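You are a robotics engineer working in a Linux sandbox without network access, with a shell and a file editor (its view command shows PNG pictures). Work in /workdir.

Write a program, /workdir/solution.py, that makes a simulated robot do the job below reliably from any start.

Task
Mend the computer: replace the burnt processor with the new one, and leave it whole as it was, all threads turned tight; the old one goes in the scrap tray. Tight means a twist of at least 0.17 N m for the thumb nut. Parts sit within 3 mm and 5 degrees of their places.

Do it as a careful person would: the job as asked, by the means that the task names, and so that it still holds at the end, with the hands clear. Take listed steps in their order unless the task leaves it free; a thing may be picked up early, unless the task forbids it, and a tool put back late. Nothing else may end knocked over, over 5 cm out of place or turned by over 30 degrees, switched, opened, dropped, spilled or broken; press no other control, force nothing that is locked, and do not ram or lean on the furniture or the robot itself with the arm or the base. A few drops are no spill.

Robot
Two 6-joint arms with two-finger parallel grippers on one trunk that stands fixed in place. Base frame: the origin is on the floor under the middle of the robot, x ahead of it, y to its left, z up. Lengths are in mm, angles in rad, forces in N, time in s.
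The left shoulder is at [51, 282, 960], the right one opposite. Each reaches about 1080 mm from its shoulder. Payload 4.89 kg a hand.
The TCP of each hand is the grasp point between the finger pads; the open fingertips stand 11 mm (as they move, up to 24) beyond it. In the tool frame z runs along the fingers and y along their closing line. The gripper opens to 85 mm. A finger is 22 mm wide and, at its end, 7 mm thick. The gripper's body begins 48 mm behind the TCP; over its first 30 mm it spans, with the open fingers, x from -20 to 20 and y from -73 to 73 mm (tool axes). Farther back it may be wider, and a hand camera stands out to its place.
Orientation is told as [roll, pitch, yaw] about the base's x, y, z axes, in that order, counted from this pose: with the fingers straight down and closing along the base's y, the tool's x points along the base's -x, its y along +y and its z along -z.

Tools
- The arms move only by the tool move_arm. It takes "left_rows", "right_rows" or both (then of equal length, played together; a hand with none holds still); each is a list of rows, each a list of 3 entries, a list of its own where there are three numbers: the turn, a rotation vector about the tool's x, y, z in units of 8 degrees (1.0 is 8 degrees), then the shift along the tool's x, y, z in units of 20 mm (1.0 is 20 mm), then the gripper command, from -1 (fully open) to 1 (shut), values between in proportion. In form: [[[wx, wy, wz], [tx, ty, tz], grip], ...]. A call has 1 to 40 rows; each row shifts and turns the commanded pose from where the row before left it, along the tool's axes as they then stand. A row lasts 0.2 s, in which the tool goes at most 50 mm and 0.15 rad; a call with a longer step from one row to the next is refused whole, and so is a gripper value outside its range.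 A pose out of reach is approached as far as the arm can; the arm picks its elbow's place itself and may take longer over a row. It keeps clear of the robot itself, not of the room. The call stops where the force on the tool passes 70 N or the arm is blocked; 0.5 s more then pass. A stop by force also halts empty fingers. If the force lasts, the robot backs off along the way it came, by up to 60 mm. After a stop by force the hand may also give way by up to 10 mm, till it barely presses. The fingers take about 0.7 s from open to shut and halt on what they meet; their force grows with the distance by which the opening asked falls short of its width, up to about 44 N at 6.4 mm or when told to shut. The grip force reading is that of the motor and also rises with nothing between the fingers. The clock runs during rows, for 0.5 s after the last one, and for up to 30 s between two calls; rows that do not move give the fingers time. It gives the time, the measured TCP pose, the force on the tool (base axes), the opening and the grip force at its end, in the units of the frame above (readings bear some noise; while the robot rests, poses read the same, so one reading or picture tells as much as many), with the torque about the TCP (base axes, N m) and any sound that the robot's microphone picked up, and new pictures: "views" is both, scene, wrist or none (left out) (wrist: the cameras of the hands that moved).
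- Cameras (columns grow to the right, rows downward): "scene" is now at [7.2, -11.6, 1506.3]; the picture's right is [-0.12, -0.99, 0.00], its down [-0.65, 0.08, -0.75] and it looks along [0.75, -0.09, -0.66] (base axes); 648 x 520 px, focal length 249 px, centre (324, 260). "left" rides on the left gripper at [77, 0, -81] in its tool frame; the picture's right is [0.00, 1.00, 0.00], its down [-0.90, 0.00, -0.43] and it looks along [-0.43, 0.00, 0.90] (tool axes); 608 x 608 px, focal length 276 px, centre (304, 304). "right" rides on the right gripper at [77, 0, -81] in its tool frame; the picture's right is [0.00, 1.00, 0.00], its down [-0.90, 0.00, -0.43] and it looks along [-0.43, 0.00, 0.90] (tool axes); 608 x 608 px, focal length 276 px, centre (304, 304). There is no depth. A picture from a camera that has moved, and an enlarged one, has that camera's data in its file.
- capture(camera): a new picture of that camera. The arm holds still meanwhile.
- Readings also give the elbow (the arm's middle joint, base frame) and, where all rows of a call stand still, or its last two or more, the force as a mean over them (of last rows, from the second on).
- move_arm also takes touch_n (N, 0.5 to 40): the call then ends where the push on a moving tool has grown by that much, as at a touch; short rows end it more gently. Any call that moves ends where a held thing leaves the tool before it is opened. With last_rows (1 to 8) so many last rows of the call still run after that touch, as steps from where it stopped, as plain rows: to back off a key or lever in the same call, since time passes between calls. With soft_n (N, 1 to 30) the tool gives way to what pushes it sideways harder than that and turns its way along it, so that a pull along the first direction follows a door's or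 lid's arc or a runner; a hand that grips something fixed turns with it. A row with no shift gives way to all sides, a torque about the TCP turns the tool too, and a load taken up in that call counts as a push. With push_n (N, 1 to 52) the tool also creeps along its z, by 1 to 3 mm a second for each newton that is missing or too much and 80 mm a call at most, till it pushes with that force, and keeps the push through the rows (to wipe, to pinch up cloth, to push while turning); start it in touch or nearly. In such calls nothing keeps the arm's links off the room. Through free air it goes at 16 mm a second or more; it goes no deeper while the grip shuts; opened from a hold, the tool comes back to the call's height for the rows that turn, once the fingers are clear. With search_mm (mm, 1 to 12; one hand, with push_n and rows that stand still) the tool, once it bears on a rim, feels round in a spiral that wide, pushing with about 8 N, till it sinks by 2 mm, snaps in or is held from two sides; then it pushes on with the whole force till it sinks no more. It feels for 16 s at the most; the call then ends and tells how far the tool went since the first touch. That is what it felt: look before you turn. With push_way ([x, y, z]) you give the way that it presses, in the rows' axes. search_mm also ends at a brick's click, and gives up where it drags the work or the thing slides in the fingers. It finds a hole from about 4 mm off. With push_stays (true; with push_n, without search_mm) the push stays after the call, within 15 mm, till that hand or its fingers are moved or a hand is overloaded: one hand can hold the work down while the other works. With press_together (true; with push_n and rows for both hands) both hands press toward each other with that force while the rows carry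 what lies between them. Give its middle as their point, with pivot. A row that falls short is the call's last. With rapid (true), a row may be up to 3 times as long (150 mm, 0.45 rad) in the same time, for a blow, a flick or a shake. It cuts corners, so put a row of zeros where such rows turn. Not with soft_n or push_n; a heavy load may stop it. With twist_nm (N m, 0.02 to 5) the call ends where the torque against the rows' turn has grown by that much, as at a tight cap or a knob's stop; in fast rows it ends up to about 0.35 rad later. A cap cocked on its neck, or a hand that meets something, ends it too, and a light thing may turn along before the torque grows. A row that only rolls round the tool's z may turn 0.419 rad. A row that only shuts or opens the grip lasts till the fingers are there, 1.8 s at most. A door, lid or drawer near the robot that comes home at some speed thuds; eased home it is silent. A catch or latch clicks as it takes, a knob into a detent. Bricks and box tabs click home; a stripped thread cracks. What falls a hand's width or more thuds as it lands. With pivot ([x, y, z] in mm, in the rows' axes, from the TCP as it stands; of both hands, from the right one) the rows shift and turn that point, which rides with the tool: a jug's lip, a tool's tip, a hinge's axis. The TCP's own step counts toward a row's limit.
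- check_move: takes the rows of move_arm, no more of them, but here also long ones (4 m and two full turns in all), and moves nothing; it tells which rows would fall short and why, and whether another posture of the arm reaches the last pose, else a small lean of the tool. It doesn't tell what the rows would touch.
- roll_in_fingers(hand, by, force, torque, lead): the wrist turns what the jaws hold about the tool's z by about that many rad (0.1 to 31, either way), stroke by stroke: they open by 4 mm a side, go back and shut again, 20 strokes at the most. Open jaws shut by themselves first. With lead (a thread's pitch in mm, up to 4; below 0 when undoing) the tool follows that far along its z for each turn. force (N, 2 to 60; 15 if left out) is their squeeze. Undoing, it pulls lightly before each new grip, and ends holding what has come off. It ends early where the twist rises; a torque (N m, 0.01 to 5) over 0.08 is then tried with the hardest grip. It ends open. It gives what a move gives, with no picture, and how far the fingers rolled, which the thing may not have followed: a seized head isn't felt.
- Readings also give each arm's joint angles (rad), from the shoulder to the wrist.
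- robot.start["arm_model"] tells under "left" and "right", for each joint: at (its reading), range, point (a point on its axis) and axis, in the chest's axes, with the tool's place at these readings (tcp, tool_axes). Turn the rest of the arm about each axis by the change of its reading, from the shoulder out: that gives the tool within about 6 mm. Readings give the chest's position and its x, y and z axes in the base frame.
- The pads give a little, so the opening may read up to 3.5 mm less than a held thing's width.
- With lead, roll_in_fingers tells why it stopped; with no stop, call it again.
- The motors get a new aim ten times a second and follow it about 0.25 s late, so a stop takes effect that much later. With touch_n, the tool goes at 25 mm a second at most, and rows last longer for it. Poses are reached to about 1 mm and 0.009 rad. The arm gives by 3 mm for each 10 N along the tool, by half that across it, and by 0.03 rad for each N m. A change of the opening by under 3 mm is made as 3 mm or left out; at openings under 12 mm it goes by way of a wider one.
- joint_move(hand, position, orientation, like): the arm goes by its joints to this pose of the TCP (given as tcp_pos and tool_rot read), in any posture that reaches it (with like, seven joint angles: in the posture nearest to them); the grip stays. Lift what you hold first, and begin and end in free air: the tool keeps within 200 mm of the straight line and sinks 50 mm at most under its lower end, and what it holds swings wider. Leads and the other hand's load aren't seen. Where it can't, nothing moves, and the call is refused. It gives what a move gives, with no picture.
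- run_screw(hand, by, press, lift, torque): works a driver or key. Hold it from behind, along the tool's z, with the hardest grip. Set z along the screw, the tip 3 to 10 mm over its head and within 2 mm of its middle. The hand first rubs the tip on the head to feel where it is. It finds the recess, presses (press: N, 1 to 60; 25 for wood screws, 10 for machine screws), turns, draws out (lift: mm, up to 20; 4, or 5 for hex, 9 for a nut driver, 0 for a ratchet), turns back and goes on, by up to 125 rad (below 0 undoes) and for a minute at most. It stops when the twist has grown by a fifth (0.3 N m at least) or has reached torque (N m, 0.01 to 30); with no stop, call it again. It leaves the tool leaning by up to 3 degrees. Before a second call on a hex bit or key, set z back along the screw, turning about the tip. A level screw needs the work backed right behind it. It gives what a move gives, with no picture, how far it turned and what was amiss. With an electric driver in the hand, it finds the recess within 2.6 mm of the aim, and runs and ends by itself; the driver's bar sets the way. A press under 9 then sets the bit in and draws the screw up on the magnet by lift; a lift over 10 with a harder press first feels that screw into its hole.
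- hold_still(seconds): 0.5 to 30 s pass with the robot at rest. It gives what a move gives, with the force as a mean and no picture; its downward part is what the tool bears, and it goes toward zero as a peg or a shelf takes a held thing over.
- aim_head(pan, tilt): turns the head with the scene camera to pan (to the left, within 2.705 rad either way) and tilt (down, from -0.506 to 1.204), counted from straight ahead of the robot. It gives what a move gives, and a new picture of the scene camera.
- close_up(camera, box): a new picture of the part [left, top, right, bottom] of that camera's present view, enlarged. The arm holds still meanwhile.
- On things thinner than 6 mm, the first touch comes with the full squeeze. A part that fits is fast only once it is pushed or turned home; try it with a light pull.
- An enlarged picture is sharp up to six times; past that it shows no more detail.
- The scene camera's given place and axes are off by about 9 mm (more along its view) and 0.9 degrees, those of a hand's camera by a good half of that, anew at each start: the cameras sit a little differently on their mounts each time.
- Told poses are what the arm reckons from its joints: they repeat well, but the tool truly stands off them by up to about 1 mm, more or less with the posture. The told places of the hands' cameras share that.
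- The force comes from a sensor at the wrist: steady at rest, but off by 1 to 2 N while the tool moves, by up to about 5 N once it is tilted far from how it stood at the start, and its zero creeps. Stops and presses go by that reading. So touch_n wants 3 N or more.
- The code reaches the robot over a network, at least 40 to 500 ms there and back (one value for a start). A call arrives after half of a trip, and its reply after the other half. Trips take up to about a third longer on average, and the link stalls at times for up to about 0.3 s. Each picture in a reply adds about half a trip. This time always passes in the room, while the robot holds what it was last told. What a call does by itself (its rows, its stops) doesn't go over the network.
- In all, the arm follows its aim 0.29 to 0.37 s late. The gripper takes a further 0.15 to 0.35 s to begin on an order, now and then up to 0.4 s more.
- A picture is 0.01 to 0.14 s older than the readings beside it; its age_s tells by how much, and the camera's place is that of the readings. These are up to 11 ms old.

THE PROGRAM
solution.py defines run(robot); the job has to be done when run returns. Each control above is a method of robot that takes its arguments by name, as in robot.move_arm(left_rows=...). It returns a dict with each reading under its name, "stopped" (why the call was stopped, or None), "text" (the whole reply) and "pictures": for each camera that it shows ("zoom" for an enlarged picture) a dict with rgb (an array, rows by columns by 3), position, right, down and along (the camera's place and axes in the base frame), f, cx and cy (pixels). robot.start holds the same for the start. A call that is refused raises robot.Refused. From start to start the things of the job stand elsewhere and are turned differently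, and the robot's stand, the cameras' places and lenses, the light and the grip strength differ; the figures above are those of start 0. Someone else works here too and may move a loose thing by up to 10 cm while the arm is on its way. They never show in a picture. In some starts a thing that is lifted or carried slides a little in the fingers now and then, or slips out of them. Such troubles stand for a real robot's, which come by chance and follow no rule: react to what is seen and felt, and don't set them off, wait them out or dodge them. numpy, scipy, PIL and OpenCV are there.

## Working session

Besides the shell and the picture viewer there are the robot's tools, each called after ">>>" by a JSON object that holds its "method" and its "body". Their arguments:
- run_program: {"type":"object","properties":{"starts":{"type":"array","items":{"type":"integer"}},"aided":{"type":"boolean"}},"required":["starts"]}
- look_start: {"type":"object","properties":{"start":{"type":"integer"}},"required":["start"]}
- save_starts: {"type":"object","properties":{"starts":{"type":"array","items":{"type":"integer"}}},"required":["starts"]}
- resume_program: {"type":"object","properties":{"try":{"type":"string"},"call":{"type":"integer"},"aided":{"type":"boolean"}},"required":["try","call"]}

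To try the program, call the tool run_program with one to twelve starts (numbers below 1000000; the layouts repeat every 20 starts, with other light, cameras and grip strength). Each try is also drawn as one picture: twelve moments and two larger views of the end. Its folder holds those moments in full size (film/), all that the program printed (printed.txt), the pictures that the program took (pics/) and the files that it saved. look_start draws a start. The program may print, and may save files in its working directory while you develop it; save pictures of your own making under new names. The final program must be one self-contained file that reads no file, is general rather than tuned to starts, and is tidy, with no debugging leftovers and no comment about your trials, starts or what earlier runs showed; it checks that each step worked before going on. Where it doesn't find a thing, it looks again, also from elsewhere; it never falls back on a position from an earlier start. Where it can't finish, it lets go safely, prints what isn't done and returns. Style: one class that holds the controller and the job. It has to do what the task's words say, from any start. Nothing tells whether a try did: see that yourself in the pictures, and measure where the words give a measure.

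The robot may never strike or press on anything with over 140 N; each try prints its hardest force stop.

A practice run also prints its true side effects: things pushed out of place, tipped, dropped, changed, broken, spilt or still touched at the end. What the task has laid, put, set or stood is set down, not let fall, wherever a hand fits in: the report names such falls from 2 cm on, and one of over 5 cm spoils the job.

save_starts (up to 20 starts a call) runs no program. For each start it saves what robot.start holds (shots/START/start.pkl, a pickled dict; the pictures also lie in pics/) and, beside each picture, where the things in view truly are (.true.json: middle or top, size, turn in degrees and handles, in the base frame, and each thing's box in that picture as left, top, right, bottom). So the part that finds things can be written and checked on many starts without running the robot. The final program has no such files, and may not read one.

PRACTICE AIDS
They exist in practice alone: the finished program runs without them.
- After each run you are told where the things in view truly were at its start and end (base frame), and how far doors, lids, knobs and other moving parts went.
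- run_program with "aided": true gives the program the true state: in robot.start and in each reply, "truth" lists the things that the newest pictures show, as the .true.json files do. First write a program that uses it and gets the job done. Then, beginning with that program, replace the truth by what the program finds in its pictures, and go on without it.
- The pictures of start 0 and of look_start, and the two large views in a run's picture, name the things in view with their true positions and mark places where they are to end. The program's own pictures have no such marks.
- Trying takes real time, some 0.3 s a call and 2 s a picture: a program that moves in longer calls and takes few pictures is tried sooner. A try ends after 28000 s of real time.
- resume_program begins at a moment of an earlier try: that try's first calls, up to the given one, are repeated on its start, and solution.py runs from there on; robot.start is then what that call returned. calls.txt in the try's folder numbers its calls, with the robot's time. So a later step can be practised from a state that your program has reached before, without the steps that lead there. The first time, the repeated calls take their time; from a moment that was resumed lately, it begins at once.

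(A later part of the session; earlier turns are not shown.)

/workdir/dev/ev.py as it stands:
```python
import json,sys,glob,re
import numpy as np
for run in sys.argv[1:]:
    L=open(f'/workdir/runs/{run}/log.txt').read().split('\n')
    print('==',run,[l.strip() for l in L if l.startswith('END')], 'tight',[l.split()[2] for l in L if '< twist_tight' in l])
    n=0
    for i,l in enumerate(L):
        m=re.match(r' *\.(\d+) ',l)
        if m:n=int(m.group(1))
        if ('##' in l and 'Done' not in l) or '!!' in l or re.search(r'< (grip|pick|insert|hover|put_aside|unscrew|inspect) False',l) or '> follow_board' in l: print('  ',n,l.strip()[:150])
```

>>> {"method": "run_program", "body": {"starts": [20,21,22,23,24,25,26,27,30,31,32,35], "aided": true}}

```text
start 20: the program ran to its end; ended at 873 s after 426 calls; force stops 0; side effects: none; picture: runs/025_start20/film.png
truly, at the start (base frame, mm): new processor middle [905.0, 50.0, 760.0], turned -90.0 degrees; copper cooler middle [755.0, -120.0, 798.0], turned -90.0 degrees; cooler fan middle [755.0, -120.0, 811.0], turned -90.0 degrees; clamp bar middle [755.0, -120.0, 821.0], turned -90.0 degrees; thumb nut middle [755.0, -78.0, 831.0], turned -90.0 degrees; thumb nut middle [755.0, -162.0, 831.0], turned -90.0 degrees; retro scrap top [915.0, -310.0, 753.0], turned -90.0 degrees
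truly, at the end (base frame, mm): new processor middle [905.0, 50.0, 760.0], turned -90.0 degrees; copper cooler middle [698.0, -305.0, 768.0], turned -90.0 degrees; cooler fan middle [699.0, 70.0, 755.0], turned -90.0 degrees; clamp bar middle [790.0, 41.0, 752.0], turned -90.0 degrees; thumb nut middle [744.0, 9.0, 756.0], turned 177.0 degrees; thumb nut middle [684.0, 10.0, 756.0], turned -179.0 degrees; burnt processor middle [794.0, -183.0, 784.0], turned 0.0 degrees; retro scrap top [915.0, -310.0, 753.0], turned -90.0 degrees
The burnt processor has slipped out of the fingers.
Looking for the burnt processor.
Stopped, as the burnt processor could not be put in the tray.
Not done: scrap the burnt processor; read the mark of the socket; fit the new processor; put back the cooler; put back the fan; put back the clamp bar; put back the first nut; put back the second nut; tighten the first nut; tighten the second nut; see that the burnt processor is still in the tray

start 21: the program ran to its end; ended at 1155 s after 575 calls; force stops 0; side effects: none; picture: runs/025_start21/film.png
truly, at the start (base frame, mm): new processor middle [905.0, 150.0, 760.0], turned -90.0 degrees; copper cooler middle [755.0, -20.0, 798.0], turned -90.0 degrees; cooler fan middle [755.0, -20.0, 811.0], turned -90.0 degrees; clamp bar middle [755.0, -20.0, 821.0], turned -90.0 degrees; thumb nut middle [755.0, 22.0, 831.0], turned -90.0 degrees; thumb nut middle [755.0, -62.0, 831.0], turned -90.0 degrees; retro scrap top [915.0, -210.0, 753.0], turned -90.0 degrees; scrap tray middle [915.0, -210.0, 760.0], turned -90.0 degrees; computer mainboard middle [780.0, -30.0, 791.0], turned -90.0 degrees
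truly, at the end (base frame, mm): new processor middle [756.0, -20.0, 776.0], turned -90.0 degrees; copper cooler middle [756.0, -21.0, 798.0], turned -90.0 degrees; cooler fan middle [755.0, -21.0, 811.0], turned -90.0 degrees; clamp bar middle [756.0, -20.0, 821.0], turned -89.0 degrees; thumb nut middle [755.0, 21.0, 831.0], turned -35.0 degrees; thumb nut middle [756.0, -63.0, 831.0], turned -148.0 degrees; burnt processor middle [916.0, -209.0, 756.0], turned -179.0 degrees; retro scrap top [915.0, -210.0, 753.0], turned -90.0 degrees
The burnt processor has slipped out of the fingers.
Looking for the burnt processor.

start 22: the program ran to its end; ended at 953 s after 481 calls; force stops 0; side effects: none; picture: runs/025_start22/film.png
truly, at the start (base frame, mm): new processor middle [905.0, 150.0, 760.0], turned -90.0 degrees; copper cooler middle [755.0, -20.0, 798.0], turned -90.0 degrees; cooler fan middle [755.0, -20.0, 811.0], turned -90.0 degrees; clamp bar middle [755.0, -20.0, 821.0], turned -90.0 degrees; thumb nut middle [755.0, 22.0, 831.0], turned -90.0 degrees; thumb nut middle [755.0, -62.0, 831.0], turned -90.0 degrees; retro scrap top [915.0, -210.0, 753.0], turned -90.0 degrees
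truly, at the end (base frame, mm): new processor middle [755.0, -20.0, 776.0], turned -90.0 degrees; copper cooler middle [755.0, -20.0, 798.0], turned -89.0 degrees; cooler fan middle [754.0, -21.0, 811.0], turned -89.0 degrees; clamp bar middle [755.0, -20.0, 821.0], turned -90.0 degrees; thumb nut middle [755.0, 22.0, 831.0], turned -53.0 degrees; thumb nut middle [732.0, -5.0, 827.0], turned -21.0 degrees; burnt processor middle [914.0, -210.0, 756.0], turned -180.0 degrees; retro scrap top [915.0, -210.0, 753.0], turned -90.0 degrees
The fan has slipped out of the fingers.
The second nut has slipped out of the fingers.
Stopped, as the second nut is out of reach.
Not done: put back the second nut; tighten the first nut; tighten the second nut; see that the burnt processor is still in the tray

start 23: the program ran to its end; ended at 1084 s after 566 calls; force stops 0; side effects: none; picture: runs/025_start23/film.png
truly, at the start (base frame, mm): new processor middle [905.0, 150.0, 760.0], turned -90.0 degrees; copper cooler middle [755.0, -20.0, 798.0], turned -90.0 degrees; cooler fan middle [755.0, -20.0, 811.0], turned -90.0 degrees; clamp bar middle [755.0, -20.0, 821.0], turned -90.0 degrees; thumb nut middle [755.0, 22.0, 831.0], turned -90.0 degrees; thumb nut middle [755.0, -62.0, 831.0], turned -90.0 degrees; retro scrap top [915.0, -210.0, 753.0], turned -90.0 degrees; computer mainboard middle [780.0, -30.0, 791.0], turned -90.0 degrees; scrap tray middle [915.0, -210.0, 760.0], turned -90.0 degrees; computer work board middle [815.0, -20.0, 748.0], turned -90.0 degrees
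truly, at the end (base frame, mm): new processor middle [755.0, -20.0, 776.0], turned -90.0 degrees; copper cooler middle [755.0, -20.0, 798.0], turned -90.0 degrees; cooler fan middle [755.0, -20.0, 811.0], turned -90.0 degrees; clamp bar middle [755.0, -21.0, 821.0], turned -90.0 degrees; thumb nut middle [755.0, 22.0, 831.0], turned -70.0 degrees; thumb nut middle [755.0, -62.0, 831.0], turned -167.0 degrees; burnt processor middle [915.0, -210.0, 756.0], turned 0.0 degrees; retro scrap top [915.0, -210.0, 753.0], turned -90.0 degrees
The clamp bar has slipped out of the fingers.
Looking for the clamp bar.

start 24: the program ran to its end; ended at 497 s after 193 calls; force stops 0; side effects: none; picture: runs/025_start24/film.png
truly, at the start (base frame, mm): new processor middle [955.0, 200.0, 760.0], turned -90.0 degrees; copper cooler middle [805.0, 30.0, 798.0], turned -90.0 degrees; cooler fan middle [805.0, 30.0, 811.0], turned -90.0 degrees; clamp bar middle [805.0, 30.0, 821.0], turned -90.0 degrees; thumb nut middle [805.0, -12.0, 831.0], turned -90.0 degrees; retro scrap top [965.0, -160.0, 753.0], turned -90.0 degrees
truly, at the end (base frame, mm): new processor middle [955.0, 200.0, 760.0], turned -90.0 degrees; copper cooler middle [805.0, 30.0, 798.0], turned -90.0 degrees; cooler fan middle [805.0, 30.0, 811.0], turned -90.0 degrees; clamp bar middle [805.0, 30.0, 821.0], turned -90.0 degrees; thumb nut middle [672.0, 242.0, 752.0], turned 122.0 degrees; thumb nut middle [735.0, -126.0, 756.0], turned 177.0 degrees; retro scrap top [965.0, -160.0, 753.0], turned -90.0 degrees
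The first nut has slipped out of the fingers.
Looking for the first nut.
Stopped, as the first nut is out of reach.
Not done: take off the first nut; take off the clamp bar; take off the fan; take off the cooler; scrap the burnt processor; read the mark of the socket; fit the new processor; put back the cooler; put back the fan; put back the clamp bar; put back the first nut; put back the second nut; tighten the first nut; tighten the second nut; see that the burnt processor is still in the tray

start 25: the program ran to its end; ended at 2760 s after 911 calls; force stops 0; side effects: retro nut1 on the floor; picture: runs/025_start25/film.png
truly, at the start (base frame, mm): new processor middle [905.0, 250.0, 760.0], turned -90.0 degrees; copper cooler middle [755.0, 80.0, 798.0], turned -90.0 degrees; cooler fan middle [755.0, 80.0, 811.0], turned -90.0 degrees; clamp bar middle [755.0, 80.0, 821.0], turned -90.0 degrees; thumb nut middle [755.0, 122.0, 831.0], turned -90.0 degrees; thumb nut middle [755.0, 38.0, 831.0], turned -90.0 degrees; retro scrap top [915.0, -110.0, 753.0], turned -90.0 degrees
truly, at the end (base frame, mm): copper cooler middle [756.0, 80.0, 798.0], turned -90.0 degrees; cooler fan middle [755.0, 80.0, 811.0], turned -90.0 degrees; clamp bar middle [755.0, 81.0, 821.0], turned -90.0 degrees; thumb nut middle [755.0, 123.0, 831.0], turned 2.0 degrees; thumb nut middle [742.0, 50.0, 12.0], turned 0.0 degrees; burnt processor middle [915.0, -110.0, 756.0], turned -180.0 degrees; retro scrap top [915.0, -110.0, 753.0], turned -90.0 degrees
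The fan has slipped out of the fingers.
Looking for the clamp bar.
The second nut has slipped out of the fingers.
Looking for the second nut.
Looking for the second nut.
Looking for the second nut.
Looking for the second nut.
Looking for the second nut.
Stopped, as the second nut could not be put in its place.
Not done: put back the second nut; tighten the first nut; tighten the second nut; see that the burnt processor is still in the tray

start 26: the program ran to its end; ended at 704 s after 389 calls; force stops 0; side effects: none; picture: runs/025_start26/film.png
truly, at the start (base frame, mm): new processor middle [905.0, 150.0, 760.0], turned -90.0 degrees; copper cooler middle [755.0, -20.0, 798.0], turned -90.0 degrees; cooler fan middle [755.0, -20.0, 811.0], turned -90.0 degrees; clamp bar middle [755.0, -20.0, 821.0], turned -90.0 degrees; thumb nut middle [755.0, 22.0, 831.0], turned -90.0 degrees; thumb nut middle [755.0, -62.0, 831.0], turned -90.0 degrees; retro scrap top [915.0, -210.0, 753.0], turned -90.0 degrees; teal t-shirt middle [1052.0, 420.0, 751.0], its own corners (two of the hem, then the upper outer ends) [[895.0, 374.0, 749.0], [895.0, 466.0, 750.0], [997.0, 520.0, 750.0], [997.0, 319.0, 750.0]], the middle of its top edge [869.0, 420.0, 742.0], 28% lying open
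truly, at the end (base frame, mm): new processor middle [905.0, 150.0, 760.0], turned -90.0 degrees; copper cooler middle [790.0, -206.0, 768.0], turned -90.0 degrees; cooler fan middle [700.0, 169.0, 755.0], turned -90.0 degrees; clamp bar middle [715.0, -205.0, 752.0], turned -90.0 degrees; thumb nut middle [744.0, 110.0, 756.0], turned 180.0 degrees; thumb nut middle [686.0, 109.0, 756.0], turned -149.0 degrees; burnt processor middle [843.0, -170.0, 752.0], turned 145.0 degrees; retro scrap top [915.0, -210.0, 753.0], turned -90.0 degrees
The second nut has slipped out of the fingers.
The burnt processor has slipped out of the fingers.
Stopped, as the burnt processor could not be put in the tray.
Not done: scrap the burnt processor; read the mark of the socket; fit the new processor; put back the cooler; put back the fan; put back the clamp bar; put back the first nut; put back the second nut; tighten the first nut; tighten the second nut; see that the burnt processor is still in the tray

start 27: the program ran to its end; ended at 1327 s after 699 calls; force stops 0; side effects: none; picture: runs/025_start27/film.png
truly, at the start (base frame, mm): new processor middle [905.0, 200.0, 760.0], turned -90.0 degrees; copper cooler middle [755.0, 30.0, 798.0], turned -90.0 degrees; cooler fan middle [755.0, 30.0, 811.0], turned -90.0 degrees; clamp bar middle [755.0, 30.0, 821.0], turned -90.0 degrees; thumb nut middle [755.0, 72.0, 831.0], turned -90.0 degrees; thumb nut middle [755.0, -12.0, 831.0], turned -90.0 degrees; retro scrap top [915.0, -160.0, 753.0], turned -90.0 degrees
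truly, at the end (base frame, mm): new processor middle [754.0, 31.0, 776.0], turned -90.0 degrees; copper cooler middle [755.0, 31.0, 798.0], turned -90.0 degrees; cooler fan middle [755.0, 31.0, 811.0], turned -90.0 degrees; clamp bar middle [755.0, 31.0, 821.0], turned -90.0 degrees; thumb nut middle [755.0, 72.0, 831.0], turned -59.0 degrees; thumb nut middle [754.0, -12.0, 831.0], turned -171.0 degrees; burnt processor middle [912.0, -159.0, 756.0], turned -108.0 degrees; retro scrap top [915.0, -161.0, 753.0], turned -89.0 degrees
The burnt processor has slipped out of the fingers.
The burnt processor has slipped out of the fingers.
Looking for the cooler.
The first nut has slipped out of the fingers.

start 30: the program ran to its end; ended at 1622 s after 799 calls; force stops 0; side effects: none; picture: runs/025_start30/film.png
truly, at the start (base frame, mm): new processor middle [955.0, 200.0, 760.0], turned -90.0 degrees; copper cooler middle [805.0, 30.0, 798.0], turned -90.0 degrees; cooler fan middle [805.0, 30.0, 811.0], turned -90.0 degrees; clamp bar middle [805.0, 30.0, 821.0], turned -90.0 degrees; thumb nut middle [805.0, 72.0, 831.0], turned -90.0 degrees; thumb nut middle [805.0, -12.0, 831.0], turned -90.0 degrees; retro scrap top [965.0, -160.0, 753.0], turned -90.0 degrees; computer mainboard middle [830.0, 20.0, 791.0], turned -90.0 degrees
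truly, at the end (base frame, mm): copper cooler middle [804.0, 31.0, 798.0], turned -90.0 degrees; cooler fan middle [804.0, 31.0, 811.0], turned -90.0 degrees; clamp bar middle [804.0, 30.0, 821.0], turned -90.0 degrees; thumb nut middle [805.0, 72.0, 831.0], turned -70.0 degrees; thumb nut middle [804.0, -12.0, 831.0], turned -46.0 degrees; burnt processor middle [965.0, -160.0, 756.0], turned 179.0 degrees; retro scrap top [965.0, -160.0, 753.0], turned -90.0 degrees
The fan has slipped out of the fingers.
Looking for the fan.
The clamp bar has slipped out of the fingers.
The first nut has slipped out of the fingers.

start 31: the program ran to its end; ended at 507 s after 255 calls; force stops 0; side effects: retro nut1 on the floor; picture: runs/025_start31/film.png
truly, at the start (base frame, mm): new processor middle [955.0, 200.0, 760.0], turned -90.0 degrees; copper cooler middle [805.0, 30.0, 798.0], turned -90.0 degrees; cooler fan middle [805.0, 30.0, 811.0], turned -90.0 degrees; clamp bar middle [805.0, 30.0, 821.0], turned -90.0 degrees; thumb nut middle [805.0, 72.0, 831.0], turned -90.0 degrees; thumb nut middle [805.0, -12.0, 831.0], turned -90.0 degrees; retro scrap top [965.0, -160.0, 753.0], turned -90.0 degrees
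truly, at the end (base frame, mm): new processor middle [955.0, 200.0, 760.0], turned -90.0 degrees; copper cooler middle [727.0, -125.0, 777.0], turned 34.0 degrees; cooler fan middle [854.0, 264.0, 755.0], turned -90.0 degrees; clamp bar middle [793.0, 190.0, 752.0], turned -90.0 degrees; thumb nut middle [735.0, 160.0, 756.0], turned -147.0 degrees; thumb nut middle [510.0, -158.0, 7.0], turned -29.0 degrees; burnt processor middle [805.0, 30.0, 776.0], turned -90.0 degrees; retro scrap top [965.0, -160.0, 753.0], turned -90.0 degrees; computer mainboard middle [830.0, 20.0, 791.0], turned -90.0 degrees; computer work board middle [865.0, 30.0, 748.0], turned -90.0 degrees; scrap tray middle [965.0, -160.0, 760.0], turned -90.0 degrees; computer leaflet middle [1193.0, 60.0, 873.0], turned -90.0 degrees
The cooler has slipped out of the fingers.
Looking for the cooler.
solution.py:563: RuntimeWarning: Mean of empty slice.
  scores = windows[way, row, column].mean(0)
  ret = um.true_divide(
solution.py:578: RuntimeWarning: Mean of empty slice.
  scale = view.f / norm(carried(pose, points).mean(0) - view.pose[:3, 3])
^^^^^^^^^^^^^^^^^^^^^^^^^^^^^^^^^^^^^^^^^^^^^
  File "solution.py", line 719, in best_fit
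    pose = self.fit([view], kind, pose, ALL_AXES, (4.0, 2.0))[0]
           ~~~~~~~~^^^^^^^^^^^^^^^^^^^^^^^^^^^^^^^^^^^^^^^^^^
  File "solution.py", line 615, in fit
    traces = [self.trace(view, kind, pose, reach) for view in views]
              ~~~~~~~~~~^^^^^^^^^^^^^^^^^^^^^^^^^
  File "solution.py", line 580, in trace
    steps = np.arange(-1, 1.001, 0.5 / (reach * scale + 3)) * (reach * scale + 3)
            ~~~~~~~~~^^^^^^^^^^^^^^^^^^^^^^^^^^^^^^^^^^^^^^
ValueError: arange: cannot compute length

start 32: the program ran to its end; ended at 1283 s after 639 calls; force stops 0; side effects: none; picture: runs/025_start32/film.png
truly, at the start (base frame, mm): new processor middle [905.0, 100.0, 760.0], turned -90.0 degrees; copper cooler middle [755.0, -70.0, 798.0], turned -90.0 degrees; cooler fan middle [755.0, -70.0, 811.0], turned -90.0 degrees; clamp bar middle [755.0, -70.0, 821.0], turned -90.0 degrees; thumb nut middle [755.0, -28.0, 831.0], turned -90.0 degrees; thumb nut middle [755.0, -112.0, 831.0], turned -90.0 degrees; retro scrap top [915.0, -260.0, 753.0], turned -90.0 degrees; computer mainboard middle [780.0, -80.0, 791.0], turned -90.0 degrees; scrap tray middle [915.0, -260.0, 760.0], turned -90.0 degrees; computer work board middle [815.0, -70.0, 748.0], turned -90.0 degrees
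truly, at the end (base frame, mm): new processor middle [756.0, -70.0, 776.0], turned -90.0 degrees; copper cooler middle [756.0, -70.0, 798.0], turned -90.0 degrees; cooler fan middle [756.0, -70.0, 811.0], turned -90.0 degrees; clamp bar middle [755.0, -70.0, 821.0], turned -90.0 degrees; thumb nut middle [755.0, -28.0, 831.0], turned 9.0 degrees; thumb nut middle [755.0, -112.0, 831.0], turned -80.0 degrees; burnt processor middle [861.0, -186.0, 760.0], turned -156.0 degrees; retro scrap top [915.0, -260.0, 753.0], turned -90.0 degrees
The fan has slipped out of the fingers.
The burnt processor has slipped out of the fingers.
The new processor has slipped out of the fingers.
Looking for the new processor.
The first nut has slipped out of the fingers.

start 35: the program ran to its end; ended at 1041 s after 365 calls; force stops 0; side effects: none; picture: runs/025_start35/film.png
truly, at the start (base frame, mm): new processor middle [905.0, 50.0, 760.0], turned -90.0 degrees; copper cooler middle [755.0, -120.0, 798.0], turned -90.0 degrees; cooler fan middle [755.0, -120.0, 811.0], turned -90.0 degrees; clamp bar middle [755.0, -120.0, 821.0], turned -90.0 degrees; thumb nut middle [755.0, -78.0, 831.0], turned -90.0 degrees; thumb nut middle [755.0, -162.0, 831.0], turned -90.0 degrees; retro scrap top [915.0, -310.0, 753.0], turned -90.0 degrees; computer mainboard middle [780.0, -130.0, 791.0], turned -90.0 degrees; scrap tray middle [915.0, -310.0, 760.0], turned -90.0 degrees; computer work board middle [815.0, -120.0, 748.0], turned -90.0 degrees
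truly, at the end (base frame, mm): new processor middle [905.0, 50.0, 760.0], turned -90.0 degrees; copper cooler middle [755.0, -120.0, 798.0], turned -90.0 degrees; cooler fan middle [755.0, -110.0, 818.0], turned -96.0 degrees; clamp bar middle [731.0, -321.0, 757.0], turned -90.0 degrees; thumb nut middle [744.0, 10.0, 756.0], turned -180.0 degrees; thumb nut middle [684.0, 10.0, 756.0], turned -178.0 degrees; retro scrap top [915.0, -310.0, 753.0], turned -90.0 degrees
The clamp bar has slipped out of the fingers.
The fan has slipped out of the fingers.
Looking for the fan.
Stopped, as the fan could not be taken off.
Not done: take off the fan; take off the cooler; scrap the burnt processor; read the mark of the socket; fit the new processor; put back the cooler; put back the fan; put back the clamp bar; put back the first nut; put back the second nut; tighten the first nut; tighten the second nut; see that the burnt processor is still in the tray
```

```bash
cd /workdir; cat dev/ctx.py; python3 dev/ev.py 025_start32 025_start20 025_start22 025_start24 025_start26 025_start35 | cut -c1-170
```

```text
import sys,re
run,lo,hi=sys.argv[1],int(sys.argv[2]),int(sys.argv[3]); n=0; last=None
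for l in open(f'/workdir/runs/{run}/log.txt'):
    m=re.match(r' *\.(\d+) ',l) or re.search(r'(?:close_up|capture) v(\d+)',l)
    if m:n=int(m.group(1))
    if lo<=n<=hi and l!=last: print(l.rstrip()[:200].replace('(right hand): the force on the tool changed by as much as was asked; the','TOUCH'))
    last=l
== 025_start32 ['END t 1282.8 wall 2115.317572116852'] tight ['0.28', '0.29']
   208 ## The fan has slipped out of the fingers.
   209 < hover False
   209 < put_aside False
   262 ## TEST DROP burnt processor row 11
   265 ## The burnt processor has slipped out of the fingers.
   266 < hover False
   296 ## TEST DROP new processor row 9
   299 ## The new processor has slipped out of the fingers.
   300 < hover False
   300 < insert False
   311 < inspect False chip[-59.4 -0.0 97.0 y0.1 l0.0,-0.1]TRUE[-7.4 57.0 16..35 y-3 t19]
   311 ## Looking for the new processor.
   452 ## TEST DROP first nut row 6
   455 ## The first nut has slipped out of the fingers.
   456 < hover False
   456 < insert False
== 025_start20 ['END t 872.6 wall 1418.5691509246826'] tight []
   241 ## TEST DROP burnt processor row 5
   244 ## The burnt processor has slipped out of the fingers.
   245 < hover False
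   260 < inspect False chip[7.5 -79.0 62.9 y-37.4 l0.1,-0.2]TRUE[-21.4 -64.0 16..55 y90 t64]
   260 ## Looking for the burnt processor.
   280 < grip False
   280 < pick False
   295 < grip False
   295 < pick False
   309 < grip False
   309 < pick False
   324 < grip False
   324 < pick False
   338 < grip False
   338 < pick False
   353 < grip False
   353 < pick False
   367 < grip False
   367 < pick False
   381 < grip False
   381 < pick False
   396 < grip False
   396 < pick False
   410 < grip False
   410 < pick False
   424 < grip False
   424 < pick False
   424 ## Stopped, as the burnt processor could not be put in the tray.
   424 ## Not done: scrap the burnt processor; read the mark of the socket; fit the new processor; put back the cooler; put back the fan; put back the clamp 
== 025_start22 ['END t 952.6 wall 1565.9689223766327'] tight []
   204 ## TEST DROP fan row 7
   207 ## The fan has slipped out of the fingers.
   208 < hover False
   208 < put_aside False
   311 !! the left tool went since the first touch: [-0.8, -1.3, 0.0]
   471 ## TEST DROP second nut row 24
   474 ## The second nut has slipped out of the fingers.
   475 < hover False
   475 < insert False
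   479 ## Stopped, as the second nut is out of reach.
   479 ## Not done: put back the second nut; tighten the first nut; tighten the second nut; see that the burnt processor is still in the tray
== 025_start24 ['END t 497.2 wall 818.6493833065033'] tight []
   164 ## TEST DROP first nut row 4
   167 ## The first nut has slipped out of the fingers.
   168 < hover False
   168 < put_aside False
   179 < inspect False nut[-74.6 60.3 97.0 y114.5 l-0.2,0.1]TRUE[-193.4 212.0 -13..18 y212 t90]
   179 ## Looking for the first nut.
   191 ## Stopped, as the first nut is out of reach.
   191 ## Not done: take off the first nut; take off the clamp bar; take off the fan; take off the cooler; scrap the burnt processor; read the mark of the so
== 025_start26 ['END t 704.2 wall 1149.3674359321594'] tight []
   112 ## TEST DROP second nut row 11
   115 ## The second nut has slipped out of the fingers.
   116 < hover False
   116 < put_aside False
   262 ## TEST DROP burnt processor row 10
   265 ## The burnt processor has slipped out of the fingers.
   266 < hover False
   277 < grip False
   277 < pick False
   288 < grip False
   288 < pick False
   299 < grip False
   299 < pick False
   310 < grip False
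   310 < pick False
   321 < grip False
   321 < pick False
   332 < grip False
   332 < pick False
   343 < grip False
   343 < pick False
   354 < grip False
   354 < pick False
   365 < grip False
   365 < pick False
   376 < grip False
   376 < pick False
   387 < grip False
   387 < pick False
   387 ## Stopped, as the burnt processor could not be put in the tray.
   387 ## Not done: scrap the burnt processor; read the mark of the socket; fit the new processor; put back the cooler; put back the fan; put back the clamp 
== 025_start35 ['END t 1041.0 wall 1664.2613713741302'] tight []
   187 ## TEST DROP clamp bar row 7
   190 ## The clamp bar has slipped out of the fingers.
   191 < hover False
   191 < put_aside False
   204 < grip False
   204 < pick False
   236 ## TEST DROP fan row 4
   239 ## The fan has slipped out of the fingers.
   240 < hover False
   240 < put_aside False
   249 < grip False
   249 < pick False
   256 < grip False
   256 < pick False
   264 < grip False
   264 < pick False
   272 < grip False
   272 < pick False
   285 < grip False
   285 < pick False
   300 < grip False
   300 < pick False
   309 < grip False
   309 < pick False
   320 < inspect False fan_side[-71.9 77.8 -1.9 y0.3 l0.0,0.0]TRUE[-60.4 10.0 56..82 y-6 t13]
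   320 ## Looking for the fan.
   333 < grip False
   333 < pick False
   346 < grip False
   346 < pick False
   356 < grip False
   356 < pick False
   363 < grip False
   363 < pick False
   363 ## Stopped, as the fan could not be taken off.
   363 ## Not done: take off the fan; take off the cooler; scrap the burnt processor; read the mark of the socket; fit the new processor; put back the cooler
```

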